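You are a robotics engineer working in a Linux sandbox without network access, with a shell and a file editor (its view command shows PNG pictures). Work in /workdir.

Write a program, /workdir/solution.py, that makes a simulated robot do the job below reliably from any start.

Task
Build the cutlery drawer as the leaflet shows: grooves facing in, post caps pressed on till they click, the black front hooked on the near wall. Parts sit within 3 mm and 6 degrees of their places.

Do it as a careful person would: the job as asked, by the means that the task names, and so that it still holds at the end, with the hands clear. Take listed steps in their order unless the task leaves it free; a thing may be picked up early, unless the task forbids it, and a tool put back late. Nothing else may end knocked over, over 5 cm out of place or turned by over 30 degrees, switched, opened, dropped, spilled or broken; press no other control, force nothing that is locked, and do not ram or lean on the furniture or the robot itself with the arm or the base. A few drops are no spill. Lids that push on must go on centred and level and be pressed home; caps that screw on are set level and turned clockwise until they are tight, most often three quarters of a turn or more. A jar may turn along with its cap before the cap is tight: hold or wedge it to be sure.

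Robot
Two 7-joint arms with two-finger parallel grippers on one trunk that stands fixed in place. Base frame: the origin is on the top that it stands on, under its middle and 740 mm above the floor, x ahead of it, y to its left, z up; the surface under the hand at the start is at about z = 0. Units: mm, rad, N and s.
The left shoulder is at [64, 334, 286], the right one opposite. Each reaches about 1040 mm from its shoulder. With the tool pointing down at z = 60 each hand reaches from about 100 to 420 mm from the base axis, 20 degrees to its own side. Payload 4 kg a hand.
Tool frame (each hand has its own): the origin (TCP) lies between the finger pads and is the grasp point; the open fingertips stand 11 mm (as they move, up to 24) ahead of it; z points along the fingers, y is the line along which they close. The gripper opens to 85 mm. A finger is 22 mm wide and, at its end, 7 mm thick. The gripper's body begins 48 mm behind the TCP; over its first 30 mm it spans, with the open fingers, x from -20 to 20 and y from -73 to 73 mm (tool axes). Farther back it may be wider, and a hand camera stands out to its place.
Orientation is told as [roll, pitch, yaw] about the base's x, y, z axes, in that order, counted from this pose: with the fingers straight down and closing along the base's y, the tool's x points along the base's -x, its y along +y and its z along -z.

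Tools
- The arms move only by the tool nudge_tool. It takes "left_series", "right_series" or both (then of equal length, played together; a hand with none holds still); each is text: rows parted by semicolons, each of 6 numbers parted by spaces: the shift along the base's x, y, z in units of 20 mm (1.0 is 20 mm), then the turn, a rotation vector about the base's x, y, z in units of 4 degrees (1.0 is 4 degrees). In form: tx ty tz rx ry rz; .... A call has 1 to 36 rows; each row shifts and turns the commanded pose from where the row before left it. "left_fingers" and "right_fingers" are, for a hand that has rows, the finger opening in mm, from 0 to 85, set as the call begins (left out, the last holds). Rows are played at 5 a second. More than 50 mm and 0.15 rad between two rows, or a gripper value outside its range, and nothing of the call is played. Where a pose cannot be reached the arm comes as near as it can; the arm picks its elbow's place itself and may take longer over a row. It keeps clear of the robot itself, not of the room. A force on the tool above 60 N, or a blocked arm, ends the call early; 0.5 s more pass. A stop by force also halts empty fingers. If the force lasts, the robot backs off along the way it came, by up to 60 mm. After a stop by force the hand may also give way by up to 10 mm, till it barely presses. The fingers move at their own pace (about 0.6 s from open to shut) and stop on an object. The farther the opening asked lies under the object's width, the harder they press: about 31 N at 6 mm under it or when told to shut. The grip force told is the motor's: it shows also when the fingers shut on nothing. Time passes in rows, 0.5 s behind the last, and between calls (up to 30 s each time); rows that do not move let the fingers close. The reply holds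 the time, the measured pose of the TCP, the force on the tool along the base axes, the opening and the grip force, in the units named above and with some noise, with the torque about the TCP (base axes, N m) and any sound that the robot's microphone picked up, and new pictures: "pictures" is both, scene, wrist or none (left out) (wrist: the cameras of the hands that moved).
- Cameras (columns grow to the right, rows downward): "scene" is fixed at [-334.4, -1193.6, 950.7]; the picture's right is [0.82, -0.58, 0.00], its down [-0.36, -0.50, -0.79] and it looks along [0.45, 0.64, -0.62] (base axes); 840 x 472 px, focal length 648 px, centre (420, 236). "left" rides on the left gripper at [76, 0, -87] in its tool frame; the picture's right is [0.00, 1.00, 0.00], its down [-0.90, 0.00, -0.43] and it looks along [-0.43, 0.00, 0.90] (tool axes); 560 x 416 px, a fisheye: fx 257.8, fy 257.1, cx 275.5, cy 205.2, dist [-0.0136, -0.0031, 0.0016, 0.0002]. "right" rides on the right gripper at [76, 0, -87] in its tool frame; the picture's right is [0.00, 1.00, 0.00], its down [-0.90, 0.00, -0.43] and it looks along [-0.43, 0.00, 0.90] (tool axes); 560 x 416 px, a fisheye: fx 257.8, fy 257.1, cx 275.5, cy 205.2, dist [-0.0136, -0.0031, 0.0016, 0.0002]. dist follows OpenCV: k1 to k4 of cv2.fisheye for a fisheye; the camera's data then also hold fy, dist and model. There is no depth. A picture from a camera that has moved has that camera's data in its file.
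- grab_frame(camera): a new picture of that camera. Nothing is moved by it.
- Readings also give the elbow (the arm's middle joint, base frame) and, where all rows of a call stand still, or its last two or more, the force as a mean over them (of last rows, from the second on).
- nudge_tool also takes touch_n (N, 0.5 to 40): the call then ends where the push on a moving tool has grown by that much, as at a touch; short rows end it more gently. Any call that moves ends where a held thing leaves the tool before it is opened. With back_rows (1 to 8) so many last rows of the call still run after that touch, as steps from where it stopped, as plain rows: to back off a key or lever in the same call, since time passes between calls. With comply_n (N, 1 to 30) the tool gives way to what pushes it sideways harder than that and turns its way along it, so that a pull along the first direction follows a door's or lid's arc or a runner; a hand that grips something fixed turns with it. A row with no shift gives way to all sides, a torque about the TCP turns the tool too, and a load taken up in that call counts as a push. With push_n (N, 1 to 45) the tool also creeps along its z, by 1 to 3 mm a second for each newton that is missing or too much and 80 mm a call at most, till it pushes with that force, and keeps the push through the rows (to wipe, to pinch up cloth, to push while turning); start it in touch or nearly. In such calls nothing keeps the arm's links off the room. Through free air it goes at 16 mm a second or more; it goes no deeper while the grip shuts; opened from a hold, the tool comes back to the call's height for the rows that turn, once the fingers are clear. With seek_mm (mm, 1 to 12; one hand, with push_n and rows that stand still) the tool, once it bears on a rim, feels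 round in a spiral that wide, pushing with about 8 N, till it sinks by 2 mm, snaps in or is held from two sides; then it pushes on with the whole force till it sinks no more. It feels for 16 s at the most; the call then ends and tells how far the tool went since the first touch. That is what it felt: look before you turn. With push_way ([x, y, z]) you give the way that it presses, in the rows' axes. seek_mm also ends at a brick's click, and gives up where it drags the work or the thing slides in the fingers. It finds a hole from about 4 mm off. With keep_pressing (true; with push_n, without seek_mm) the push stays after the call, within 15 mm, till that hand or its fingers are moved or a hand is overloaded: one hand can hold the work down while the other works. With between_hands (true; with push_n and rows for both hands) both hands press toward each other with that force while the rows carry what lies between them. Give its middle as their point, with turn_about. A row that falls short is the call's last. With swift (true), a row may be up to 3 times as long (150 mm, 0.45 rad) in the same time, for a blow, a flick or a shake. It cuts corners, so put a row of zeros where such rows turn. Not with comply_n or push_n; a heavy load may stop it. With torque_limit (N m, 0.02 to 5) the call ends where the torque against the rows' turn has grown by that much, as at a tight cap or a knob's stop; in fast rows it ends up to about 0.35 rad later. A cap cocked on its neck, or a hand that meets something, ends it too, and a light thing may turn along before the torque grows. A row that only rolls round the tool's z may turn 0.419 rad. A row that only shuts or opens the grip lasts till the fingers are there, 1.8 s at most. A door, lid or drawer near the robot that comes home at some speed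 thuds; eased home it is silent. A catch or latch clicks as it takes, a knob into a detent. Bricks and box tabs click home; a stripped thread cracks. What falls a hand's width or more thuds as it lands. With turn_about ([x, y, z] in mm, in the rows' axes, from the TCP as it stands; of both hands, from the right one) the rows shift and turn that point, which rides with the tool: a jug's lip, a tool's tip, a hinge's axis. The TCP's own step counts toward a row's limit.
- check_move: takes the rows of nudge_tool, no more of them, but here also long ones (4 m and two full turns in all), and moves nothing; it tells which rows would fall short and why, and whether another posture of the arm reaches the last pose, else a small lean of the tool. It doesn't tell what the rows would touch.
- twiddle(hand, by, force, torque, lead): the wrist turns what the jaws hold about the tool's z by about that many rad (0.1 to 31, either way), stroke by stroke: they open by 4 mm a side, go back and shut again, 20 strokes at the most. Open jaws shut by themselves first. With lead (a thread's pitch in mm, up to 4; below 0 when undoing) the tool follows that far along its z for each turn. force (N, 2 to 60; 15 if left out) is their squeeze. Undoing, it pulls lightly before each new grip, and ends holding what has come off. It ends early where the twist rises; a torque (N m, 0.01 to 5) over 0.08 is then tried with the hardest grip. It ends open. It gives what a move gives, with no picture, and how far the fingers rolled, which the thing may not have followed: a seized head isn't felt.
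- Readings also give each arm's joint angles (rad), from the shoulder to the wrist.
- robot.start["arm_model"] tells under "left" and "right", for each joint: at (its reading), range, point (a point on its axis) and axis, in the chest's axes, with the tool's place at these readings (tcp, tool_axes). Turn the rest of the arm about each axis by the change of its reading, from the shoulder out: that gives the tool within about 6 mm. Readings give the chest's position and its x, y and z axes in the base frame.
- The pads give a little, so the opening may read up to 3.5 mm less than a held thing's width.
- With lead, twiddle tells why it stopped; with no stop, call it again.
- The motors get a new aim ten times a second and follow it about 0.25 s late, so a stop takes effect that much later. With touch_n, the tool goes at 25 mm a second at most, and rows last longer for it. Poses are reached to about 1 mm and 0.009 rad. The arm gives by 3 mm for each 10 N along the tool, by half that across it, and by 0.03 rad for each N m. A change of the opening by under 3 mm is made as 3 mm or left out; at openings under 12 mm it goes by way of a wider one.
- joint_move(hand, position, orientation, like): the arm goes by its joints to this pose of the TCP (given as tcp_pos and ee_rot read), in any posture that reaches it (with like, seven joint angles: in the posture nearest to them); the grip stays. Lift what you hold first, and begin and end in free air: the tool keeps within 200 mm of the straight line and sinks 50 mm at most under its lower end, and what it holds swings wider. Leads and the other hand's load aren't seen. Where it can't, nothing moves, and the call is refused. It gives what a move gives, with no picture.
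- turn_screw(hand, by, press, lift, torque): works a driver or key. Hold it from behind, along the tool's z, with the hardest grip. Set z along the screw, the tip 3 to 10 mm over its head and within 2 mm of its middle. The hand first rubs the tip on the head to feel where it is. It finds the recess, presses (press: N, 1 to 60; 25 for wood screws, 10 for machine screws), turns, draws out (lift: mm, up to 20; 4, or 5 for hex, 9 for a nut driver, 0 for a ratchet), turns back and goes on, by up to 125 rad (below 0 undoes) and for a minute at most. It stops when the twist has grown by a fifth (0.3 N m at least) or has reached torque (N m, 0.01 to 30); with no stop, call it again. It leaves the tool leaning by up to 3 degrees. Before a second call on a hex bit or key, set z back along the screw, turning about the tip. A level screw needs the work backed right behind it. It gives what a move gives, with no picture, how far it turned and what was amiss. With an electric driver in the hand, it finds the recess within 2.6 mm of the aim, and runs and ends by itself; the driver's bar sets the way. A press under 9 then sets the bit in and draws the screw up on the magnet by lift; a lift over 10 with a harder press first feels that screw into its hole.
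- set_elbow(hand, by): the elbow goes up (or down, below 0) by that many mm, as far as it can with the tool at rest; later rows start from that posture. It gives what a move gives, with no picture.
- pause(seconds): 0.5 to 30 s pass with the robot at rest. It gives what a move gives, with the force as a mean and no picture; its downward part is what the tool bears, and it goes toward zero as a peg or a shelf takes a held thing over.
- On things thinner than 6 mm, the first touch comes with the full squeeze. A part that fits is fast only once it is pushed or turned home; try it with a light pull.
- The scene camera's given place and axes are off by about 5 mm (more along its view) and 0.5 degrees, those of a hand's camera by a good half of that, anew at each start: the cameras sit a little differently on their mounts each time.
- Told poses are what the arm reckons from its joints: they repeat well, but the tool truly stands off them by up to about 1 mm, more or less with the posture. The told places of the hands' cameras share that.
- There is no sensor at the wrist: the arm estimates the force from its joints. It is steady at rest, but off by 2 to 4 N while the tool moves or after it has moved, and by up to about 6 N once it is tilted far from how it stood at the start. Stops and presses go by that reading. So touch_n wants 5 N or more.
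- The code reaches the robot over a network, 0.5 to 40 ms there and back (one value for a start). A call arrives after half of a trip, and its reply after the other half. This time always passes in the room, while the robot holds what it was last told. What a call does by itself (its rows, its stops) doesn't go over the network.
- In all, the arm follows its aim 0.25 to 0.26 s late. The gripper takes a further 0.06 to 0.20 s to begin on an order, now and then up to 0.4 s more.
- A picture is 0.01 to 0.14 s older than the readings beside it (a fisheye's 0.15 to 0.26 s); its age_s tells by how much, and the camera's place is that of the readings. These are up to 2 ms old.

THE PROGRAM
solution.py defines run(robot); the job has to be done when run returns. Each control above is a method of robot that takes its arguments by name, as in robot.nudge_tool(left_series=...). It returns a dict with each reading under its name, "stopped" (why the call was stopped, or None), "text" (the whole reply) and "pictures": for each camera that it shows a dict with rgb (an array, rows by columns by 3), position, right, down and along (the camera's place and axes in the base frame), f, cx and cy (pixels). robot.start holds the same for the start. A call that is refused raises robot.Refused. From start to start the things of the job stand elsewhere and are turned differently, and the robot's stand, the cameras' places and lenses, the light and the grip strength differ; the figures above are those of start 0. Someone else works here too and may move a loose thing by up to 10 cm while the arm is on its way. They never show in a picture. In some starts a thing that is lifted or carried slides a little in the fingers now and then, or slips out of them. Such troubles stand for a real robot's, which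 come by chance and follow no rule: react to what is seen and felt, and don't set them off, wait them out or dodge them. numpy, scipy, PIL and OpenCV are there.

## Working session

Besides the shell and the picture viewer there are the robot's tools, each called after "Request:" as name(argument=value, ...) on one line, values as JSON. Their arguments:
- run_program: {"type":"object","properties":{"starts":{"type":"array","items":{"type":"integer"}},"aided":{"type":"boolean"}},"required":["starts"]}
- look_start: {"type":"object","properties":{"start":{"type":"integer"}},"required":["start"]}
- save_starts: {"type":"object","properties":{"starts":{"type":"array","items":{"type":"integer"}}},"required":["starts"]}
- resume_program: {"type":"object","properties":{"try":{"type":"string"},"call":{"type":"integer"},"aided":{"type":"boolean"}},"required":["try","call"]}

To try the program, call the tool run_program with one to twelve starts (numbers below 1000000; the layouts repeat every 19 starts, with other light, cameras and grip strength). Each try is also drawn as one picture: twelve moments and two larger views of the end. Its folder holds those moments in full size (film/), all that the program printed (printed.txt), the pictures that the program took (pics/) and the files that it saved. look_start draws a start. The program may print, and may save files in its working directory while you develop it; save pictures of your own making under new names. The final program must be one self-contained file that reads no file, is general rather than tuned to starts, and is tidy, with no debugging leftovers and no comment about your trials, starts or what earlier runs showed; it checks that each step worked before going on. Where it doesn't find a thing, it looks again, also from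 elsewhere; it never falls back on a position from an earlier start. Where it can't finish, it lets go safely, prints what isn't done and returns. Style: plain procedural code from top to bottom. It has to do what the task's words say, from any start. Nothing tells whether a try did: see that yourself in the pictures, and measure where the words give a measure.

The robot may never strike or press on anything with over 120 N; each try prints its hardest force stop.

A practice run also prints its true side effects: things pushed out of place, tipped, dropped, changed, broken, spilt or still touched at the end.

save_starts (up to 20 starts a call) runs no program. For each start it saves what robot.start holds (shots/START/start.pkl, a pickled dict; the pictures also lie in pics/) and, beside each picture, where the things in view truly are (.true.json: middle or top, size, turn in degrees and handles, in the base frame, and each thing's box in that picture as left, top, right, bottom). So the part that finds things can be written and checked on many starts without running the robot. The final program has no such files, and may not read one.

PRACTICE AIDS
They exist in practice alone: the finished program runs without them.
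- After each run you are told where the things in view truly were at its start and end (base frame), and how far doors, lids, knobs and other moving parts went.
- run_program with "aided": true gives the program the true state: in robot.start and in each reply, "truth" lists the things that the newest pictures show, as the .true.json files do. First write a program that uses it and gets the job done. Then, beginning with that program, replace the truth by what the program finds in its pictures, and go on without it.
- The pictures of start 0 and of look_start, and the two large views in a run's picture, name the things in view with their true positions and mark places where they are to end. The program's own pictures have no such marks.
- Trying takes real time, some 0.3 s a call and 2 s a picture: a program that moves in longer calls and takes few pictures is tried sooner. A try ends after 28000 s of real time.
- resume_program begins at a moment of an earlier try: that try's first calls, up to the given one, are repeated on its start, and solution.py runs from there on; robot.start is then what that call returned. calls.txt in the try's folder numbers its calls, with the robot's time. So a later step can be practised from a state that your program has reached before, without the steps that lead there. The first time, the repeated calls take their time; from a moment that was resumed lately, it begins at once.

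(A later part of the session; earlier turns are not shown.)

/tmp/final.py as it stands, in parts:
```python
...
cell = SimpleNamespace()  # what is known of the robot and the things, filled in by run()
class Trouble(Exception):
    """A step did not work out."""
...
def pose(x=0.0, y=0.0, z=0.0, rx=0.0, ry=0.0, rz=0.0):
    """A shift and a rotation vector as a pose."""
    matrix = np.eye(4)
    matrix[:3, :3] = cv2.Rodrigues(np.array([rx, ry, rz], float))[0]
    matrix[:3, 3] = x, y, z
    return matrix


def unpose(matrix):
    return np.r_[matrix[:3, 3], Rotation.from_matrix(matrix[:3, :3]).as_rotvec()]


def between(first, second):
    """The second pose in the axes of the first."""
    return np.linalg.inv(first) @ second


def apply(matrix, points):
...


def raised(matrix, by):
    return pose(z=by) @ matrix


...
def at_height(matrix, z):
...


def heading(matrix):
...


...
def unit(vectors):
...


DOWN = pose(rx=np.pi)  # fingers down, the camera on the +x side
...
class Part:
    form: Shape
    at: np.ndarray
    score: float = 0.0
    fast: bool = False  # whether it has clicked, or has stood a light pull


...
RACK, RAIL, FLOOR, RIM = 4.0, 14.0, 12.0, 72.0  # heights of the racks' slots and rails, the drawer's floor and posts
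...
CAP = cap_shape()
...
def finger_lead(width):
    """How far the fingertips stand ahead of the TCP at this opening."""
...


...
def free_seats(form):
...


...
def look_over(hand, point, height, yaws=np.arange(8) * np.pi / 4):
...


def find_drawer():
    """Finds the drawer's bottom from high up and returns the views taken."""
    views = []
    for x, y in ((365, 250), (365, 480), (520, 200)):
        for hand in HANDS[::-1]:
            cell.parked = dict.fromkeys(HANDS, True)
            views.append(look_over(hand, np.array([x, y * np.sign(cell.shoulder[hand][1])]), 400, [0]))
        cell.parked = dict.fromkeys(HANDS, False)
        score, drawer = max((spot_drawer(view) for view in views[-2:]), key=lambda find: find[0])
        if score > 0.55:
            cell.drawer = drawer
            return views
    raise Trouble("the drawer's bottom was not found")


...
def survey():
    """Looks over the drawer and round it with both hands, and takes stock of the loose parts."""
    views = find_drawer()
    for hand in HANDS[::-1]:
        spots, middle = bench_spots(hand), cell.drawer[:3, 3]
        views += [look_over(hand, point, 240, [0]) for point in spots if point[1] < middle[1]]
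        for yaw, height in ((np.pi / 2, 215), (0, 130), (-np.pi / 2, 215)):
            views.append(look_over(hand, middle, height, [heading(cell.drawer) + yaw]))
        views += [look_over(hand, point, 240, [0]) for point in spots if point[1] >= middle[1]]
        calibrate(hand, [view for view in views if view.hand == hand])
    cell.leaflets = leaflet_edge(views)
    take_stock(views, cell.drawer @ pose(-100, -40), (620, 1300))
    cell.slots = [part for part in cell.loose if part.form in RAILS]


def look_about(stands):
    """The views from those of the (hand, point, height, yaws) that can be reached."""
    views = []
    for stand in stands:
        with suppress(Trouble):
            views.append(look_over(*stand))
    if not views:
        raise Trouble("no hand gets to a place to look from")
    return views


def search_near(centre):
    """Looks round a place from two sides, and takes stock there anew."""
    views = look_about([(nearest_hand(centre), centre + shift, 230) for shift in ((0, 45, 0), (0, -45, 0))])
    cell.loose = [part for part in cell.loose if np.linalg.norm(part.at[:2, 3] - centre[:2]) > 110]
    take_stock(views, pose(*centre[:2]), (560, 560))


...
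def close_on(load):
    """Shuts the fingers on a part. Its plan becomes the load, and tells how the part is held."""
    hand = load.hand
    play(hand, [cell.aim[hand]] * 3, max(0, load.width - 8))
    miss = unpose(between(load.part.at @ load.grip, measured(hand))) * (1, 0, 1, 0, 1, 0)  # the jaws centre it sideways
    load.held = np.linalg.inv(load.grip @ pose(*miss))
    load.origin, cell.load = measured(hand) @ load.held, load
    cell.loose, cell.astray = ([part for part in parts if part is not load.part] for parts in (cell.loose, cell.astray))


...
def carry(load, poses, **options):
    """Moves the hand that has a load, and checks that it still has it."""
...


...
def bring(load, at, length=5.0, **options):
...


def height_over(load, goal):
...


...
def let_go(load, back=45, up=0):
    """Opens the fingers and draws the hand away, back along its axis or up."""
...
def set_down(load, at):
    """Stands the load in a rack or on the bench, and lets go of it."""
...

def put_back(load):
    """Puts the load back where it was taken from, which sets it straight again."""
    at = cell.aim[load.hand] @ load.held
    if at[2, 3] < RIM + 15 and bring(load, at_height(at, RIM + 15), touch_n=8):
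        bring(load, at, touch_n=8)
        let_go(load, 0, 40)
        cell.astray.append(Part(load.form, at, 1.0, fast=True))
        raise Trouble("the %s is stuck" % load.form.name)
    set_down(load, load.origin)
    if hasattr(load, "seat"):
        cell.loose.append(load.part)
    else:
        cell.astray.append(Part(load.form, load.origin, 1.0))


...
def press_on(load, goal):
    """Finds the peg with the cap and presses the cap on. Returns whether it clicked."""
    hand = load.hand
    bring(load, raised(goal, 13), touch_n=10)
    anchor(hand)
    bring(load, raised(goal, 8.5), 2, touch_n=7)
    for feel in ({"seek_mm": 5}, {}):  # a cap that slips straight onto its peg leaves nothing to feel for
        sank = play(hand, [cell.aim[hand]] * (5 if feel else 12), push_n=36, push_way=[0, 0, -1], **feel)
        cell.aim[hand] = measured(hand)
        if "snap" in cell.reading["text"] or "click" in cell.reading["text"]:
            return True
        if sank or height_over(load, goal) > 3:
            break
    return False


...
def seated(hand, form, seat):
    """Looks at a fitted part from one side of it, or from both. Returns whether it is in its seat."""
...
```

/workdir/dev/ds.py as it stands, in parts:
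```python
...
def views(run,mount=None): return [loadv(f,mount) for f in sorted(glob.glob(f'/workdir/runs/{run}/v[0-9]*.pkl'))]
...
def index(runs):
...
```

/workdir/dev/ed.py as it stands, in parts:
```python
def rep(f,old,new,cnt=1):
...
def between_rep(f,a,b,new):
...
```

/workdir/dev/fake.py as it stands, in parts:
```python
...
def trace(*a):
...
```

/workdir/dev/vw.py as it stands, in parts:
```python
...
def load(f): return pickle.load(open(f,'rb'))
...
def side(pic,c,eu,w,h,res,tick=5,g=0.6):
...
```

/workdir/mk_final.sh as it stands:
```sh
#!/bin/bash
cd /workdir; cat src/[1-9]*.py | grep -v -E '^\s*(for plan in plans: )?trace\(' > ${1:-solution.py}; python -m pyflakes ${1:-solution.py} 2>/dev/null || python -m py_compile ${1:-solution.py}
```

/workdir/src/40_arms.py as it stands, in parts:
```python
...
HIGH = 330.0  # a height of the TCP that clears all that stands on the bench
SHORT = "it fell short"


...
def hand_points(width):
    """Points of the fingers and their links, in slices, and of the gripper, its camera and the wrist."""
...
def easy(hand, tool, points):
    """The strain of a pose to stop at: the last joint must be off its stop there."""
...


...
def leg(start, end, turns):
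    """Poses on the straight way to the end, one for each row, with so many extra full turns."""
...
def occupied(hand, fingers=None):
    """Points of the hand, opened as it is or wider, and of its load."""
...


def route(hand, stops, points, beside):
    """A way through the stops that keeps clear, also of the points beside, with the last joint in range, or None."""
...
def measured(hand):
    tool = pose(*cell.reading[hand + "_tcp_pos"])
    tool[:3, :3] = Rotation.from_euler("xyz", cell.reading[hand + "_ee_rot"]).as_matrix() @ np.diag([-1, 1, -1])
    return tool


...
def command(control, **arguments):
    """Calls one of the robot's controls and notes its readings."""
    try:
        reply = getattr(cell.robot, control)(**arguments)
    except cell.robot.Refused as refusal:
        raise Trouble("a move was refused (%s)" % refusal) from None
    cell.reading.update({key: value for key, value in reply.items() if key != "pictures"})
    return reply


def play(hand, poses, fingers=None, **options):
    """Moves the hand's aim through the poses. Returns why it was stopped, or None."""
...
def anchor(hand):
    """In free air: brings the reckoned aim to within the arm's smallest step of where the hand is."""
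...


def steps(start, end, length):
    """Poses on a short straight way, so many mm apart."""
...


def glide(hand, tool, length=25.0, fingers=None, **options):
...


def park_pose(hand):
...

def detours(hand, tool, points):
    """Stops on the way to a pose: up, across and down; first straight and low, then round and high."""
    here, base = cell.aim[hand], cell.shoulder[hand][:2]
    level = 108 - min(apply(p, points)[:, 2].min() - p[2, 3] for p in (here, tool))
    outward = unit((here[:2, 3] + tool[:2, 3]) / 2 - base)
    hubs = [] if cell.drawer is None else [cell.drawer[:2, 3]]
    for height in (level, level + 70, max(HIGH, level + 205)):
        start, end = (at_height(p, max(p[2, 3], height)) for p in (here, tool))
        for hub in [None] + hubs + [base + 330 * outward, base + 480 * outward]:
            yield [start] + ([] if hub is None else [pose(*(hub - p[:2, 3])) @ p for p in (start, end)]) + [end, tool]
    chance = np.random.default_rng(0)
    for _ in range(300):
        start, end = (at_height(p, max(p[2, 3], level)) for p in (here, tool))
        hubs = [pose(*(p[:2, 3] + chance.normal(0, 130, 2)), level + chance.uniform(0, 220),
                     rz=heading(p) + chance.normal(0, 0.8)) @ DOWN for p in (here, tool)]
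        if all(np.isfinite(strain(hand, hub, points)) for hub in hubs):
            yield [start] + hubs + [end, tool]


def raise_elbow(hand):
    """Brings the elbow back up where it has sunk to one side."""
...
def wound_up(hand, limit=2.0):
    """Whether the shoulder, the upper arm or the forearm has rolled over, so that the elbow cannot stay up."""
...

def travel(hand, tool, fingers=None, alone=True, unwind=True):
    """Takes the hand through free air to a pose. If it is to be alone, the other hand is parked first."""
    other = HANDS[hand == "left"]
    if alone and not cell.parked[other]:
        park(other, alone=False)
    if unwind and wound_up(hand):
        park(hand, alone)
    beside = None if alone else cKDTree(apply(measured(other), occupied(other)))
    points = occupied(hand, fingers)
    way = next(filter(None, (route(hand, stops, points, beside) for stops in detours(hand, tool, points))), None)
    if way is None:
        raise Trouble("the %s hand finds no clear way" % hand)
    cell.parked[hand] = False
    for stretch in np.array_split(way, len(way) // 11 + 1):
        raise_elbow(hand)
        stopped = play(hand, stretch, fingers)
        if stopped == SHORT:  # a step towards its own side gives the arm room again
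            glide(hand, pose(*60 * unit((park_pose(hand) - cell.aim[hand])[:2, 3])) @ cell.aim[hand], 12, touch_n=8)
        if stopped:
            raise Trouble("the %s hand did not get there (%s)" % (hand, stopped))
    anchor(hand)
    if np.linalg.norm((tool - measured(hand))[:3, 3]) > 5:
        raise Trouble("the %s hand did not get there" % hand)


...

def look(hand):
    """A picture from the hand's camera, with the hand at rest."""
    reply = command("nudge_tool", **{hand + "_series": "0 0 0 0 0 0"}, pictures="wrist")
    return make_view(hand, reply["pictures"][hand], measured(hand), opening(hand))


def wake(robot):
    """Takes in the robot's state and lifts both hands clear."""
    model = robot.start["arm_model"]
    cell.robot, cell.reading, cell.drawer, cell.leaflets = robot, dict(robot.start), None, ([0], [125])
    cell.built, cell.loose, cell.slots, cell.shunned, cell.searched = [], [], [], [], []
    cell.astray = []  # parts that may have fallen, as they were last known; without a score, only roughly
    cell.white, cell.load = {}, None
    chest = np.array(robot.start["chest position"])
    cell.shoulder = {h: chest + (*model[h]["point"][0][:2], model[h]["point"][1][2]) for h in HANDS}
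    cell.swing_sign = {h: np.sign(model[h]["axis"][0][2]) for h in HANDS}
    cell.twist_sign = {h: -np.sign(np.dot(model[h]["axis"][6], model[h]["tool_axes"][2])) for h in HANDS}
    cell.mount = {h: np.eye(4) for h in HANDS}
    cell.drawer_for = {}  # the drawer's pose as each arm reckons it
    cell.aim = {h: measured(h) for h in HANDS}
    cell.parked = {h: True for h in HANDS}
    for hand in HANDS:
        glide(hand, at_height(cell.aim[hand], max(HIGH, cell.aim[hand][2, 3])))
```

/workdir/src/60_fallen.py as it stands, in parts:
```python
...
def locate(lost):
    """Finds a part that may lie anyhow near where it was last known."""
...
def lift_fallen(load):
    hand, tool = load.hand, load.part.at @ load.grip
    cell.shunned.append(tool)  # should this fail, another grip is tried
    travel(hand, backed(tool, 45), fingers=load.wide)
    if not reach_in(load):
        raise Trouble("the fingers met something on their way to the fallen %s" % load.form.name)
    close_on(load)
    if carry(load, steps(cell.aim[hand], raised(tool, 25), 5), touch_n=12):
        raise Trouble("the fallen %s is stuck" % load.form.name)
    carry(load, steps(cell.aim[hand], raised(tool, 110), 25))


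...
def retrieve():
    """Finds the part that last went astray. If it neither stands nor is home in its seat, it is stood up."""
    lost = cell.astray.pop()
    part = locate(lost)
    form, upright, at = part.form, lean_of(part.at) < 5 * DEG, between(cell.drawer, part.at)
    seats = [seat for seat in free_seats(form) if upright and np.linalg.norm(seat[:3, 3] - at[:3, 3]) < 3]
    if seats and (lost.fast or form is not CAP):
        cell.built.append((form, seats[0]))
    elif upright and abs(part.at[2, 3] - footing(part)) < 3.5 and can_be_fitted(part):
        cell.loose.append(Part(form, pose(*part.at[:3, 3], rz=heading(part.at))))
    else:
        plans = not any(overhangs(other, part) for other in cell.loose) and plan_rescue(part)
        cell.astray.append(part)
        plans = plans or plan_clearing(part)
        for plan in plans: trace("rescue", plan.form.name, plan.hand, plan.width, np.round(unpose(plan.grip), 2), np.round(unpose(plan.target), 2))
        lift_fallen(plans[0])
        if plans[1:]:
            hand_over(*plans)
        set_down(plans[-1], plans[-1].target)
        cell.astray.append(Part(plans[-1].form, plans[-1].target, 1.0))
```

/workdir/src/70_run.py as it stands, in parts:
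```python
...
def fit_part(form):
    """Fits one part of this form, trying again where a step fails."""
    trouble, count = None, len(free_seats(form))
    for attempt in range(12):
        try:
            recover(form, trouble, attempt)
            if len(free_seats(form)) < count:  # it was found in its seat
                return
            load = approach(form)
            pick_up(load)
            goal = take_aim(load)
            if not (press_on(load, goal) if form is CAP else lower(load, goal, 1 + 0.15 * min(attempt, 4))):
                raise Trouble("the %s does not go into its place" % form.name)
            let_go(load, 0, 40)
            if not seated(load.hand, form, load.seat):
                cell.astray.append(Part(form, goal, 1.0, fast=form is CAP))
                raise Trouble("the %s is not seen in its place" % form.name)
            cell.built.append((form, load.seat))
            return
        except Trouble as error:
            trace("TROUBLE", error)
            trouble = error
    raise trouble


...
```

```bash
cd /workdir; echo == 111; grep -A12 -m1 "^# rescue post cap" runs/023_start111/log.txt | cut -c1-250 | sed -E 's/ M \[[^]]*\]//; s/ E [0-9]+ J( -?[0-9.]+){7}//'; grep -B3 -A2 '!LEFT' runs/023_start111/log.txt | cut -c1-330 | sed -E 's/ M \[[^]]*\]//; s/ E [0-9]+ J( -?[0-9.]+){7}//'; echo == 110;  grep -m1 -B11 "TROUBLE" runs/023_start110/log.txt | sed -E 's/ M \[[^]]*\]//; s/ E [0-9]+ J( -?[0-9.]+){7}//' | cut -c1-420; echo; grep -h "^# pressed" runs/022_*/log.txt | awk '{printf "%s ", $3}'
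```

```text
== 111
# rescue post cap left 24.0 [ 0.   -9.3  23.57 -2.08  2.08  0.27] [381.84 624.4    0.31  -0.    -0.    -2.62]
  886.6 l 9 to [277.5 201.9 138.2] err [ 0.4 -0.2  0.1] [-0.  -0.1 -0.1] F [-0.5, -0.7, -1.4] w 42.5  
  889.3 l 9 to [299.6 279.2 141. ] err [ 1.5  0.1 -0.2] [ 0.1 -0.1  0.1] F [0.3, 1.2, 0.7] w 42.5  
  892.2 l 12 to [299.6 290.9  97.5] err [-0.1  1.1  0.5] [0.1 0.1 0.2] F [0.7, 0.7, 2.3] w 42.5 {'touch_n': 7} 
  893.7 l 3 to [299.6 290.9  97.5] err [-0.4  1.1  0.6] [0.1 0.1 0.2] F [1.3, 1.1, 1.9] w 23.0  
  895.2 l 6 to [299.6 290.9 122.5] err [ -0.7   0.6 -15.5] [-0.1  0.1  0. ] F [-0.3, -0.4, -6.2] w 23.0 {'touch_n': 12} ['stopped in row 5 (left hand): the force on the tool changed by as much a
# TROUBLE the fallen post cap is stuck
  895.9 l 1 to [298.9 291.5 111.2] err [ 0.8 -0.5 -1. ] [ 0.   0.1 -0.1] F [0.6, -0.7, -8.7] w 23.0 {'touch_n': 8} 
  897.4 l 4 to [299.2 292.  223.1] err [-0.5  0.6  1.5] [-0.1  0.3  0. ] F [-0.4, 1.8, -7.6] w 23.8  
  898.7 l 4 to [299.2 292.  148.1] err [-3.3  3.4  0.1] [0.5 0.3 0.4] F [-6.0, 6.6, -3.4] w 23.8  
  900.5 l 10 to [299.2 292.  100.6] err [-9.2  8.5 24.4] [1.2 0.9 0.8] F [0.1, 0.7, -5.5] w 23.8 {'touch_n': 12} ['stopped in row 6 (left hand): the force on the tool changed by as much as was ask
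# set down 27.08
  901.9 l 3 to [290.  300.5 125. ] err [0.  0.1 1. ] [ 0.  0. -0.] F [0.5, -0.3, -0.8] w 42.1  
# drawer [-0.2  0.5  0. ] [-0.   -0.    0.01] 663 0.87 [ 0.3 -0.3  0.1 -0.5 -0.3 -0.   0.   0. ]
  720.9 r 4 to [299.  299.3 113.7] err [1.  0.  0.1] [-0.2  0.2 -0. ] F [0.5, -0.8, -1.1] w 23.0 {'touch_n': 10} 
  724.4 r 13 to [299.  299.3 101.7] err [ 0.3 -0.1 -0.1] [-0.1  0.2 -0. ] F [-0.2, -0.1, -1.1] w 23.0 {'touch_n': 6} ['stopped in row 13 (right hand): the force on the tool changed by as much as was asked']
# !LEFT 5 0.89
  725.7 r 3 to [299.3 299.2 101.6] err [0. 0. 0.] [ 0. -0. -0.] F [0.0, -0.2, -2.8] w 32.0  ['heard: snap']
# TROUBLE dropped on purpose
== 110
  757.3 r 6 to [ 204.5 -155.5  128.3] err [-0.4 -0.9  1.6] [ 0.  -0.1  0.3] F [1.3, 3.5, -2.5] w 23.2  
  759.8 r 6 to [ 330.9 -298.2  136.6] err [0.4 0.7 0.7] [0.  0.3 0.4] F [-0.4, -0.8, 0.9] w 23.2  
  761.3 r 5 to [ 432.1 -412.3  130.6] err [0.2 0.4 0.6] [0.1 0.1 0.2] F [-0.9, 1.0, -0.3] w 23.2  
  762.7 r 1 to [ 432.1 -412.3  130.6] err [ 0.7 -0.3  0.6] [0.1 0.1 0.4] F [-0.5, 0.7, -0.2] w 23.2  
  view 65 take_aim true-est [-3.   0.4 -0. ] tilt 0 foot [103.0, 118.0]
# held False [-2.77 -1.05  0.  ]
# drawer [ 0.2  0.6 -0.1] [ 0.01 -0.    0.  ] 725 0.71 [-0.4 -0.1 -0.1  0.1  0.1 -0.  -0.3 -0.5]
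  765.0 r 4 to [ 432.8 -414.6  113.7] err [ 0.3 -0.   0.5] [0.1 0.1 0.3] F [-0.5, 1.6, -0.2] w 23.2 {'touch_n': 10} 
  766.1 r 3 to [ 432.8 -414.6  109.2] err [ 0.2 -0.3  0.1] [0.1 0.1 0.3] F [0.2, 2.4, 0.1] w 23.2 {'touch_n': 7} 
  776.7 r 5 to [ 432.8 -414.6  109.2] err [  1.4  -2.7 -13.4] [3.2 2.1 0.4] F [0.0, 0.0, -0.1] w 23.2 {'push_n': 36, 'push_way': [0, 0, -1], 'seek_mm': 5} ['the right tool went since the first touch: [1.0, -2.8, -5.9]', 'stopped in row 5 (right hand): it sank and bears again, or is held from two sides']
# pressed -4.45 [ 1.2 -0.3]
# TROUBLE the post cap does not go into its place

-5.53 -3.59 -4.24 -4.06 -0.47 0.02 -2.43 -3.71 -3.61 -4.33 -3.14 -3.31 -3.47 -4.86 -3.29 -0.19 -4.31 -1.11 -5.2 -4.64 -0.79 -4.6 -0.91 -3.5 -5.03 -4.65 -3.51 -4.79 -3.62 -4.4 -4.7 -2.07 -0.9 -0.25 0.27 -2.92 -3.94 -5.51 -4.58 -4.13 -1.09 -0.14 -1.1 -0.09 -4.8 -3.75 -5.27 -4.25 
```

```bash
cd /workdir; awk '/===== 6 cross/,/===== 7 cross/' runs/023_start112/log.txt | grep -E "^#|true-est" | cut -c1-170 | head -60
```

```text
# near 0.64 0.9
# pre cross divider left [ 309.69 -207.81    4.      0.      0.     -0.01] [ 16.89   0.   -45.13  -0.     0.09   0.  ] 6.0
  view 75 take_aim true-est [ 0.4  1.3 -5. ] tilt 4 foot [95.0, 149.0]
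  view 76 take_aim true-est [-0.6  0.9 -4. ] tilt 4 foot [94.0, 149.0]
  view 77 take_aim true-est [-0.1  1.2 -4.5] tilt 4 foot [85.0, 140.0]
# held False [0.   1.06 0.  ]
# shift [-0.7 -2.   0.9]
# drawer [ 2.  -0.   0.1] [-0.   -0.    0.04] 1121 0.85 [ 0.1 -0.2 -0.3 -0.  -0.2 -0.3 -0.2 -0.2]
# sag -2.45
# held False [ 0. -0.  0.]
# shift [ 0.  -1.3  1.6]
# pushed [ 0.2 -1.5] -8.7
# lowered 21 37.34 True
# TROUBLE the cross divider does not go into its place
# set down 0.34
# near 0.65 0.9
# pre cross divider left [ 313.59 -207.55    4.      0.      0.     -0.02] [ 15.2    0.   -45.69   0.     0.16   0.  ] 6.0
  view 79 take_aim true-est [-0.7  0.4 -3.2] tilt 3 foot [99.0, 149.0]
  view 80 take_aim true-est [-1.   0.5 -2.6] tilt 3 foot [99.0, 149.0]
  view 81 take_aim true-est [-0.5  0.2 -3.1] tilt 3 foot [90.0, 140.0]
# held False [0.   1.07 0.  ]
# shift [-1.9 -1.7 -1.9]
# drawer [0.9 0.9 0.1] [-0.  0.  0.] 1104 0.88 [ 0.2 -0.1 -0.4  0.  -0.  -0.3 -0.3 -0.2]
# sag -2.03
# held False [ 0.   -0.01  0.  ]
# shift [0.  0.3 0. ]
# pushed [-0.6 -0.1] -9.68
# pushed [-6.5  0.9] 0.14
# TROUBLE the cross divider does not go into its place
# set down 4.75
# near 0.62 0.63
# pre cross divider left [ 317.72 -205.6     4.      0.      0.     -0.03] [ 15.2    0.   -45.69   0.     0.16   0.  ] 6.0
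  view 83 take_aim true-est [-2.   0.5  6. ] tilt 7 foot [102.0, 165.0]
  view 84 take_aim true-est [-2.6  1.1  5.9] tilt 7 foot [102.0, 165.0]
  view 85 take_aim true-est [-2.5  0.6  6.8] tilt 7 foot [93.0, 156.0]
# held False [0.   0.92 0.  ]
# shift [ 0.3 -0.2  0. ]
# drawer [0.9 1.  0.1] [-0.   -0.   -0.02] 1037 0.9 [ 0.1  0.2 -0.9  0.1  1.  -0.2 -0.6 -0.2]
# sag -4.19
# TROUBLE the cross divider has slid in the fingers
# set down -0.12
# near 0.65 0.9
# pre cross divider left [ 315.42 -213.65    3.99    0.      0.     -0.01] [ 15.2    0.   -45.69   0.     0.16   0.  ] 6.0
  view 87 take_aim true-est [0.5 0.9 0.3] tilt 0 foot [106.0, 148.0]
  view 88 take_aim true-est [0.4 1.2 0.2] tilt 0 foot [106.0, 148.0]
  view 89 take_aim true-est [-0.   1.   0.5] tilt 0 foot [98.0, 140.0]
# held False [0.   0.87 0.  ]
# shift [0.5 0.4 0.5]
# drawer [1.1 1.  0. ] [-0.    0.    0.04] 1048 0.88 [ 0.   0.3 -0.7  0.   0.8 -0.1 -0.7 -0.1]
# sag -1.11
# held False [ 0. -0.  0.]
# shift [0.1 0.1 0.1]
# pushed [ 0.6 -1.2] -10.35
# pushed [0.7 0.6] -9.5
# lowered 0 0.18 False
# drawer [ 0.7  1.4 -0.1] [-0.  0. -0.] 1542 0.84 [-0.1 -0.3 -1.1  0.  -0.2 -0.2 -0.  -0.2]
# built [-0.9  0.5 -0.1] [-0.01 -0.76 -0.1 ] 123 0.92
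```

```bash
cd /workdir; grep -n "def park_pose" -A3 runs/021_start83/solution.py; cut -c1-200 runs/021_start83/log.txt | sed -E 's/ M \[[^]]*\]//' | head -40; grep -v "^left\|^right\|^chest" runs/021_start83/printed.txt | cut -c1-300 | head -20
```

```text
758:def park_pose(hand):
759-    side = np.sign(cell.shoulder[hand][1])
760-    return pose(*(cell.shoulder[hand][:2] + (290, 290 * side)), HIGH, rz=side) @ DOWN
761-
    0.7 l 1 to [539.2 -67.7 330. ] err [ 0.   0.1 -0.4] [0. 0. 0.] F [1.0, 0.5, -0.6] w 85.1 E 1 J 0.7 0.9 0.1 0.5 -0.1 1.8 2.5  
    1.5 r 1 to [ 405.7 -560.7  330. ] err [ 0.1  0.1 -0.1] [ 0.  -0.1  0. ] F [0.1, -0.4, -1.2] w 85.1 E 32 J -0.2 0.3 0.5 1.5 -0.1 1.4 -2.4  
    4.3 l 11 to [474.2 168.7 330. ] err [0.  0.5 0.5] [-0.1 -0.1 -0.1] F [1.9, -1.0, 0.3] w 85.1 E 28 J 0.6 0.3 0.4 1.4 -0.1 1.4 1.5  
    7.1 l 11 to [409.1 405.2 330. ] err [-0.4  0.4 -0.3] [-0.4  0.1  0.3] F [1.6, 1.8, -0.1] w 85.1 E 26 J 0.4 0.1 0.7 1.7 -0.1 1.4 0.6  
    9.6 l 10 to [350.  620.1 330. ] err [ 0.   1.  -0.3] [-0.3  0.1  0.4] F [1.5, -0.9, -1.8] w 85.1 E 101 J -0.0 0.4 1.1 1.5 -0.3 1.5 0.1  
   11.9 r 9 to [ 382.  -459.6  283.2] err [ 0.4 -0.1 -0.3] [-0.1  0.   0.1] F [1.1, -1.8, -0.1] w 85.1 E 6 J -0.2 0.1 0.3 1.8 -0.0 1.2 -1.6  
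   14.0 r 8 to [ 361.  -369.8  241.6] err [ 0.8  0.5 -0.5] [-0.2 -0.1  0.3] F [0.4, -0.8, -0.1] w 85.1 E 3 J -0.1 0.1 0.1 2.0 -0.0 1.1 -0.9  
   16.1 r 8 to [ 340. -280.  200.] err [ 0.4 -0.2  0. ] [-0.1 -0.   0.4] F [0.9, -1.2, 0.2] w 85.1 E 10 J 0.1 0.1 -0.1 2.1 0.0 0.9 -0.2  
   19.2 r 9 to [ 350.  -619.9  330. ] err [1.  0.1 0.3] [ 0.1 -0.1 -0.3] F [-0.5, -1.2, 0.1] w 85.1 E 24 J -0.5 0.2 0.4 1.5 -0.1 1.4 -0.1  
# elbow [-80.  61.  16.]
   22.1 l 1 to [350.  620.1 330. ] err [ 0.4  0.4 -0.2] [-0.2 -0.   0.2] F [1.2, 0.7, -1.2] w 85.1 E 25 J -0.5 0.2 0.4 1.5 -0.1 1.4 -0.1  
   24.6 l 9 to [288.7 261.4 250.6] err [-0.1 -0.6  0.2] [ 0.2 -0.1 -0.1] F [1.2, 0.6, 0.5] w 40.0 E 4 J 0.1 -0.1 -0.2 2.1 -0.0 1.1 -1.0  
   27.5 l 8 to [234.1 -57.5 180. ] err [ 1.1 -0.3  0.5] [ 0.  -0.3 -0.1] F [1.8, 0.3, -0.6] w 40.0 E 77 J 0.8 0.5 -0.5 1.8 0.3 1.0 -1.9  
# elbow [-72. -27.   9.]
   31.9 l 8 to [ 186.3 -336.6   96. ] err [-0.2 -0.7  1.3] [ 0.   0.  -0.3] F [1.3, -1.5, -0.7] w 40.0 E 6 J 1.4 1.1 0.1 0.7 -0.1 1.3 -1.6  
   33.0 l 3 to [ 186.3 -336.6   45. ] err [ 0.7 -0.3 -0.1] [ 0.   0.  -0.2] F [0.4, 0.5, -0.6] w 40.0 E 7 J 1.4 1.1 0.1 0.8 -0.1 1.2 -1.6  
   35.1 l 4 to [ 186.3 -336.6  127. ] err [ 0.  -0.7 -7.9] [ 0.   0.  -0.2] F [0.3, -0.3, -0.1] w 40.0 E 6 J 1.4 1.1 0.1 0.7 -0.1 1.4 -1.6  
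   35.8 l 2 to [ 186.3 -336.6  160. ] err [  0.   -0.7 -40.3] [ 0.   0.  -0.2] F [0.2, -0.2, 0.1] w 40.0 E 6 J 1.4 1.1 0.1 0.7 -0.1 1.4 -1.6  
   39.3 l 7 to [ 196.3 -277.3  119.7] err [ -0.2  -0.6 -40.5] [ 0.  0. -0.] F [1.9, 0.3, 0.8] w 40.0 E 9 J 1.4 0.9 0.1 1.1 -0.1 1.1 -1.6 {'touch_n': 8} 
   41.8 l 9 to [243.1  -4.3 191.1] err [-0.1  0.1 -0.3] [-0.4 -0.1  0. ] F [1.5, -0.9, 0.3] w 40.0 E 11 J 1.2 0.3 0.2 1.9 -0.1 0.9 -1.5  
   44.6 l 8 to [296.6 307.9 260.5] err [ 0.7 -0.9 -0.7] [ 0. -0. -0.] F [2.5, -0.5, 0.0] w 40.0 E 45 J 0.8 -0.2 0.6 2.1 0.1 1.1 -1.0  
   46.8 l 8 to [350.  620.1 330. ] err [ 0.8 -0.2 -0.3] [-0.3  0.2 -0.4] F [2.2, 1.3, -2.4] w 40.0 E 109 J 0.0 0.4 1.1 1.5 -0.3 1.5 0.2  
# elbow [-86.  65.  19.]
   51.6 l 9 to [288.8 261.2 255.1] err [0.8 0.3 0.1] [-0.1 -0.1  0.3] F [1.5, 0.8, -1.2] w 40.0 E 5 J 0.3 -0.1 0.0 2.1 -0.0 1.1 -0.8  
   54.0 l 8 to [234.2 -57.6 188.6] err [ 0.4 -0.5  0.5] [ 0.1 -0.   0.3] F [1.7, 0.0, -0.7] w 40.0 E 52 J 0.9 0.4 -0.4 1.7 0.2 1.0 -1.4  
   55.9 l 8 to [ 186.3 -336.6   96. ] err [ 3.  13.3 37.6] [ 0.2 -0.3  1. ] F [1.4, -0.1, -1.1] w 40.0 E 46 J 1.3 1.0 -0.3 0.7 0.3 1.4 -1.3  
[-0.492, 0.246, 0.391, 1.513, -0.098, 1.401, -0.119] [149.1, -385.0, 693.1]
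127 time_s: 35.1
160 time_s: 35.8
time_s: 39.3
the left hand did not get there (it fell short) time_s: 55.9
```

```bash
cd /workdir; python - <<'E'
import pickle,numpy as np
s=pickle.load(open('shots/0/start.pkl','rb'))
np.set_printoptions(precision=3,suppress=True,linewidth=160)
for h in ('left','right'):
    m=s['arm_model'][h]
    for k,v in m.items(): print(h,k,np.array(v).round(3).tolist())
E
for r in 016 019 020 022 023; do echo $r $(grep -l "^# unwind" runs/${r}_*/log.txt | wc -l) $(grep -l "fell short" runs/${r}_*/log.txt runs/${r}_*/printed.txt | wc -l); done; grep -h "^# unwind" runs/023*/log.txt
```

```text
left at [0.826, 0.645, 0.069, 0.803, -0.041, 1.694, 2.366]
left range [[-3.054, 3.054], [-2.199, 2.199], [-3.054, 3.054], [0.035, 2.531], [-3.054, 3.054], [-2.042, 2.042], [-3.054, 3.054]]
left point [[60.0, 330.0, -128.3], [64.0, 333.6, 0.0], [154.3, 245.0, 168.2], [235.6, 147.4, 336.0], [378.7, -2.1, 361.5], [453.6, -75.9, 374.6], [453.5, -76.1, 207.2]]
left axis [[0.0, 0.0, -1.0], [0.735, 0.678, 0.0], [0.407, -0.442, 0.799], [0.696, 0.716, 0.041], [0.708, -0.695, 0.124], [0.701, 0.713, 0.0], [0.0, -0.0, -1.0]]
016 0 2
019 4 4
020 1 2
022 4 2
023 6 1
# unwind [1.234, -0.475, 1.826, 1.538, 0.454, 1.491, -0.62] [-1.01  0.25  0.    1.3   0.    1.6  -0.19]
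# unwind [1.216, -0.468, 1.817, 1.55, 0.456, 1.478, -0.614] [-1.02  0.25  0.    1.3   0.    1.6  -0.18]
# unwind [1.246, -0.445, 1.873, 1.543, 0.426, 1.473, -0.59] [-1.01  0.25  0.    1.3   0.    1.6  -0.19]
# unwind [-1.81, 0.513, -1.285, 1.482, 0.489, 1.513, -0.668] [-1.01  0.25  0.    1.3   0.    1.6  -0.19]
# unwind [1.257, -0.438, 1.894, 1.541, 0.419, 1.466, -0.583] [-1.01  0.25  0.    1.3   0.    1.6  -0.2 ]
# unwind [1.225, -0.45, 1.841, 1.548, 0.436, 1.473, -0.599] [-1.01  0.25  0.    1.3   0.    1.6  -0.18]
# unwind [-1.796, 0.457, -1.197, 1.494, 0.428, 1.475, -0.609] [-1.02  0.25  0.    1.3   0.    1.6  -0.19]
# unwind [-0.14, 0.428, 1.314, 1.539, -0.412, 1.496, 0.267] [-1.01  0.25  0.    1.3   0.    1.6  -0.19]
# unwind [1.21, -0.501, 1.766, 1.541, 0.483, 1.504, -0.653] [-1.01  0.25  0.    1.3   0.    1.6  -0.18]
# unwind [-0.136, 0.44, 1.333, 1.534, -0.424, 1.506, 0.279] [-1.01  0.25  0.    1.3   0.    1.6  -0.19]
# unwind [1.627, -0.26, 2.555, 1.529, 0.147, 1.396, -0.283] [-1.01  0.25  0.    1.3   0.    1.6  -0.19]
# unwind [1.227, -0.485, 1.801, 1.546, 0.471, 1.494, -0.642] [-1.01  0.25  0.    1.3   0.    1.6  -0.19]Traceback (most recent call last):
  File "<stdin>", line 6, in <module>
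numpy._core._exceptions._UFuncOutputCastingError: Cannot cast ufunc 'multiply' output from dtype('float64') to dtype('bool') with casting rule 'same_kind'
```

```bash
cd /workdir; grep -h "push_n" runs/02[023]_*/log.txt | sed -E "s/.*push_way': \[0, 0, -1\]//; s/the (left|right) tool went[^']*'//; s/\((left|right) hand\)//; s/row [0-9]+/row/" | sort | uniq -c | sort -rn | cut -c1-220; grep -h "heard" runs/02[023]_*/log.txt | grep -v push_n | sed -E "s/.*(heard: [a-z, ]*).*/\1/" | sort | uniq -c; grep -h -B2 "heard: snap" runs/02[02]_*/log.txt | grep -v push_n | grep heard | cut -c1-200 | head; grep -h -A3 '!LEFT' runs/023*/log.txt | grep -c snap
```

```text
     82 , 'seek_mm': 5} [', 'heard: snap', 'stopped in row : it sank and bears again, or is held from two sides']
     41 } [', 'heard: snap', 'stopped in row : it sank and bears again, or is held from two sides']
     26 , 'seek_mm': 5} [']
      5 } [', 'stopped in row : it sank and bears again, or is held from two sides']
      1 } [']
      1 , 'seek_mm': 5} [', 'stopped in row : it sank and bears again, or is held from two sides']
      4 heard: snap
      5 heard: thud
1
```

```bash
cd /workdir; grep -B1 "heard: snap" runs/02[023]_*/log.txt | grep -B1 -E "heard: snap'\]$" | sed -E 's/ M \[[^]]*\]//; s/ E [0-9]+ J( -?[0-9.]+){7}//' | cut -c1-260; cp -r src src_023; cat > /tmp/e2.py <<'E'
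import sys; sys.path.insert(0,'dev')
from ed import *
L,R='60_fallen.py','70_run.py'
rep(S,'''    fast: bool = False  # whether it has clicked, or has stood a light pull
''','')
rep(R,', fast=form is CAP','')
# ---- arms
rep(A,'''    cell.reading.update({key: value for key, value in reply.items() if key != "pictures"})
''','''    cell.reading.update({key: value for key, value in reply.items() if key != "pictures"})
    cell.clicks += "snap" in reply["text"] or "click" in reply["text"]
''')
rep(A,'''    cell.white, cell.load = {}, None
''','''    cell.white, cell.load, cell.clicks = {}, None, 0
''')
rep(A,'''def detours(hand, tool, points):''','''def bulge(hand, start, end):
    """A stop, if one is needed, that keeps a way from passing close over the shoulder, where the arm winds up."""
    base, poses = cell.shoulder[hand][:2], [start] + leg(start, end, 0)
    radii = [np.linalg.norm(p[:2, 3] - base) for p in poses]
    k = int(np.argmin(radii))
    if radii[k] > min(radii[0], radii[-1], 340) - 25:
        return []
    return [pose(*(min(360, max(radii)) - radii[k]) * unit(poses[k][:2, 3] - base)) @ poses[k]]


def detours(hand, tool, points):''')
rep(A,'''        for hub in [None] + hubs + [base''','''        yield [start] + bulge(hand, start, end) + [end, tool]
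        for hub in [None] + hubs + [base''')
between_rep(A,'def travel(hand','def look(hand)','''def go(hand, tool, fingers=None, alone=True):
    """Takes the hand through free air to a pose. If it is to be alone, the other hand is parked first."""
    other = HANDS[hand == "left"]
    if alone and not cell.parked[other]:
        park(other, alone=False)
    beside = None if alone else cKDTree(apply(measured(other), occupied(other)))
    points = occupied(hand, fingers)
    way = next(filter(None, (route(hand, stops, points, beside) for stops in detours(hand, tool, points))), None)
    if way is None:
        raise Trouble("the %s hand finds no clear way" % hand)
    cell.parked[hand] = False
    for stretch in np.array_split(way, len(way) // 11 + 1):
        raise_elbow(hand)
        stopped = play(hand, stretch, fingers)
        if stopped == SHORT:  # a step towards its own side gives the arm room again
            glide(hand, pose(*60 * unit((park_pose(hand) - cell.aim[hand])[:2, 3])) @ cell.aim[hand], 12, touch_n=8)
        if stopped:
            raise Trouble("the %s hand did not get there (%s)" % (hand, stopped))
    anchor(hand)
    if np.linalg.norm((tool - measured(hand))[:3, 3]) > 5:
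        raise Trouble("the %s hand did not get there" % hand)


def straighten(hand):
    """Moves the arm by its joints into its plain posture, high over its parking place."""
    tool = raised(park_pose(hand), 50)
    if glide(hand, at_height(cell.aim[hand], tool[2, 3])):
        raise Trouble("the %s hand does not get up" % hand)
    bearing = np.arctan2(*(tool[:3, 3] - cell.shoulder[hand])[1::-1])
    like = np.array([bearing * cell.swing_sign[hand], 0.25, 0, 1.3, 0, 1.6, 0])
    turn = Rotation.from_matrix(tool[:3, :3] @ TOLD_AXES).as_euler("xyz")
    trace("unwind", cell.reading[hand + "_joint angles"], np.round(measured(hand)[:3, 3]), bool(cell.load))
    command("joint_move", hand=hand, position=tool[:3, 3].tolist(), orientation=turn.tolist(), like=like.tolist())
    trace("unwound", cell.reading[hand + "_joint angles"], np.round(unpose(between(tool, measured(hand))), 2))
    cell.aim[hand] = measured(hand)


def park(hand, alone=True):
    """Takes the hand out to its side. An arm that has wound itself up is put straight."""
    try:
        go(hand, park_pose(hand), alone=alone)
    except Trouble:
        if not wound_up(hand):
            raise
        straighten(hand)
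    cell.parked[hand] = True
    if wound_up(hand, 1.3):
        with suppress(Trouble):
            straighten(hand)


def travel(hand, tool, fingers=None, alone=True):
    """Goes to a pose; by way of the parking place if the arm is wound up, or winds up on the way."""
    if not wound_up(hand):
        try:
            return go(hand, tool, fingers, alone)
        except Trouble:
            if not wound_up(hand):
                raise
    park(hand, alone)
    return go(hand, tool, fingers, alone)


''')
rep(A,'''.as_matrix() @ np.diag([-1, 1, -1])''','''.as_matrix() @ TOLD_AXES''')
rep(A,'''SHORT = "it fell short"
''','''TOLD_AXES = np.diag([-1, 1, -1])  # the tool's axes where its orientation is told as zero
SHORT = "it fell short"
''')
# ---- survey keeps going without a view
rep(T,'''        views += [look_over(hand, point, 240, [0]) for point in spots if point[1] < middle[1]]
        for yaw, height in ((np.pi / 2, 215), (0, 130), (-np.pi / 2, 215)):
            views.append(look_over(hand, middle, height, [heading(cell.drawer) + yaw]))
        views += [look_over(hand, point, 240, [0]) for point in spots if point[1] >= middle[1]]
''','''        stands = [(hand, point, 240, [0]) for point in spots if point[1] < middle[1]]
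        stands += [(hand, middle, height, [heading(cell.drawer) + yaw])
                   for yaw, height in ((np.pi / 2, 215), (0, 130), (-np.pi / 2, 215))]
        stands += [(hand, point, 240, [0]) for point in spots if point[1] >= middle[1]]
        views += look_about(stands)
''')
s=open('src/'+T).read()
i=s.index('def look_about(stands):'); j=s.index('def search_near(')
la=s[i:j]; s=s[:i]+s[j:]
k=s.index('def find_drawer():'); s=s[:k]+la+s[k:]
open('src/'+T,'w').write(s)
# ---- pulls
between_rep(T,'def put_back(load):','    set_down(load, load.origin)','''def ease_up(load, height, pull, away):
    """Lifts the load gently to a height. If it holds fast, it is let go where it was, and the hand is drawn away."""
    at = cell.aim[load.hand] @ load.held
    if at[2, 3] < height and bring(load, at_height(at, height), touch_n=pull):
        bring(load, at, touch_n=8)
        let_go(load, *away)
        cell.astray.append(Part(load.form, at, 1.0))
        raise Trouble("the %s is stuck" % load.form.name)


def put_back(load):
    """Puts the load back where it was taken from, which sets it straight again."""
    ease_up(load, RIM + 15, 6 if load.form is CAP else 8, (0, 40))
''')
rep(L,'''    if carry(load, steps(cell.aim[hand], raised(tool, 25), 5), touch_n=12):
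        raise Trouble("the fallen %s is stuck" % load.form.name)
''','''    ease_up(load, load.origin[2, 3] + 25, 12, (45, 0))
''')
# ---- caps
rep(T,'''    hand = load.hand
    bring(load, raised(goal, 13), touch_n=10)''','''    hand, clicks = load.hand, cell.clicks
    bring(load, raised(goal, 13), touch_n=10)''')
rep(T,'''        if "snap" in cell.reading["text"] or "click" in cell.reading["text"]:
            return True
        if sank or height_over(load, goal) > 3:
            break
    return False
''','''        if cell.clicks > clicks:
            return True
        if sank or height_over(load, goal) > 3:
            break
    play(hand, [cell.aim[hand]] * 3)
    return cell.clicks > clicks
''')
s=open('src/'+T).read().rstrip('\n')+'''


def cap_is_home(seat):
    """Feels with shut fingertips whether a cap was left on this peg. If so, presses it home and looks at it."""
    tips = [(hand, cell.drawer_for[hand] @ seat @ pose(z=CAP.size[2] + finger_lead(0), rz=k * np.pi / 4) @ DOWN)
            for hand in HANDS for k in range(8)]
    hand, tool = min(tips, key=lambda tip: easy(*tip, hand_points(0)))
    travel(hand, raised(tool, 30), fingers=0)
    felt = glide(hand, raised(tool, -4.5), 2, touch_n=7) and measured(hand)[2, 3] < tool[2, 3] + 4
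    trace("!felt", bool(felt), measured(hand)[2, 3] - tool[2, 3])
    if felt:
        play(hand, [cell.aim[hand]] * 12, push_n=36, push_way=[0, 0, -1])
        cell.aim[hand] = measured(hand)
    glide(hand, raised(tool, 30), 14)
    anchor(hand)
    return felt and seated(hand, CAP, seat)
'''
open('src/'+T,'w').write(s)
rep(L,'''    part = locate(lost)
''','''    for seat in free_seats(CAP) if lost.form is CAP else ():
        if np.linalg.norm(between(cell.drawer @ seat, lost.at)[:2, 3]) < 40 and cap_is_home(seat):
            cell.built.append((CAP, seat))
            return
    part = locate(lost)
''')
rep(L,'''    if seats and (lost.fast or form is not CAP):
        cell.built''','''    if seats and (form is not CAP or cap_is_home(seats[0])):
        cell.built''')
E
python /tmp/e2.py; ./mk_final.sh /tmp/final.py; python dev/lint.py /tmp/final.py; awk 'length>120' /tmp/final.py; sed -n '/^def detours/,/^def raise_elbow/p' src/40_arms.py; grep -h "^# unw" runs/023*/log.txt | grep unwound | cut -c1-80 | head -4
```

```text
runs/023_start111/log.txt-# !LEFT 5 0.89
runs/023_start111/log.txt:  725.7 r 3 to [299.3 299.2 101.6] err [0. 0. 0.] [ 0. -0. -0.] F [0.0, -0.2, -2.8] w 32.0  ['heard: snap']
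unused globals []
undefined top form
undefined top y
undefined top x
def detours(hand, tool, points):
    """Stops on the way to a pose: up, across and down; first straight and low, then round and high."""
    here, base = cell.aim[hand], cell.shoulder[hand][:2]
    level = 108 - min(apply(p, points)[:, 2].min() - p[2, 3] for p in (here, tool))
    outward = unit((here[:2, 3] + tool[:2, 3]) / 2 - base)
    hubs = [] if cell.drawer is None else [cell.drawer[:2, 3]]
    for height in (level, level + 70, max(HIGH, level + 205)):
        start, end = (at_height(p, max(p[2, 3], height)) for p in (here, tool))
        yield [start] + bulge(hand, start, end) + [end, tool]
        for hub in [None] + hubs + [base + 330 * outward, base + 480 * outward]:
            yield [start] + ([] if hub is None else [pose(*(hub - p[:2, 3])) @ p for p in (start, end)]) + [end, tool]
    chance = np.random.default_rng(0)
    for _ in range(300):
        start, end = (at_height(p, max(p[2, 3], level)) for p in (here, tool))
        hubs = [pose(*(p[:2, 3] + chance.normal(0, 130, 2)), level + chance.uniform(0, 220),
                     rz=heading(p) + chance.normal(0, 0.8)) @ DOWN for p in (here, tool)]
        if all(np.isfinite(strain(hand, hub, points)) for hub in hubs):
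            yield [start] + hubs + [end, tool]


def raise_elbow(hand):
# unwound [-1.155, 0.244, -0.185, 1.51, 0.044, 1.398, -0.227] time_s: 56.1
# unwound [-1.154, 0.237, -0.175, 1.52, 0.042, 1.384, -0.222] time_s: 54.9
# unwound [-1.154, 0.246, -0.183, 1.508, 0.047, 1.396, -0.23] time_s: 977.9
# unwound [-1.161, 0.248, -0.192, 1.504, 0.049, 1.398, -0.23] time_s: 1010.6
```

```bash
cd /workdir && ls && wc -l src/*.py && cat mk.sh mk_final.sh && cat dev/t_cap.py
```

```text
__pycache__
dev
log.txt
mk.sh
mk_final.sh
pics
runs
shots
solution.py
src
src_012
src_014
src_015
src_016
src_019
src_020
src_022
src_023
start0
tab.py
  229 src/10_shapes.py
  174 src/20_vision.py
  175 src/30_search.py
  326 src/40_arms.py
  581 src/50_steps.py
  477 src/60_fallen.py
  102 src/70_run.py
 2064 total
#!/bin/bash
cd /workdir; cat src/[1-9]*.py dev/rec.py "$@" > solution.py; python -m pyflakes solution.py 2>/dev/null || python -m py_compile solution.py
#!/bin/bash
cd /workdir; cat src/[1-9]*.py | grep -v -E '^\s*(for plan in plans: )?trace\(' > ${1:-solution.py}; python -m pyflakes ${1:-solution.py} 2>/dev/null || python -m py_compile ${1:-solution.py}

# ---- development only: leaves one cap on its peg without a click
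_press_on = press_on; _DID = []
def press_on(load, goal):
    k = int(np.asarray(cell.robot.start['pictures']['left']['rgb']).astype(np.int64).sum()) % 8
    if not _DID and len(cell.built) == 10 + k % 4:
        _DID.append(1)
        bring(load, raised(goal, 13), touch_n=10); anchor(load.hand)
        bring(load, raised(goal, 8.5 if k >= 6 else 1), 1, touch_n=6)
        trace('!LEFT', k, height_over(load, goal))
        play(load.hand, [cell.aim[load.hand]] * 3, 32)
        raise Trouble('dropped on purpose')
    return _press_on(load, goal)
```

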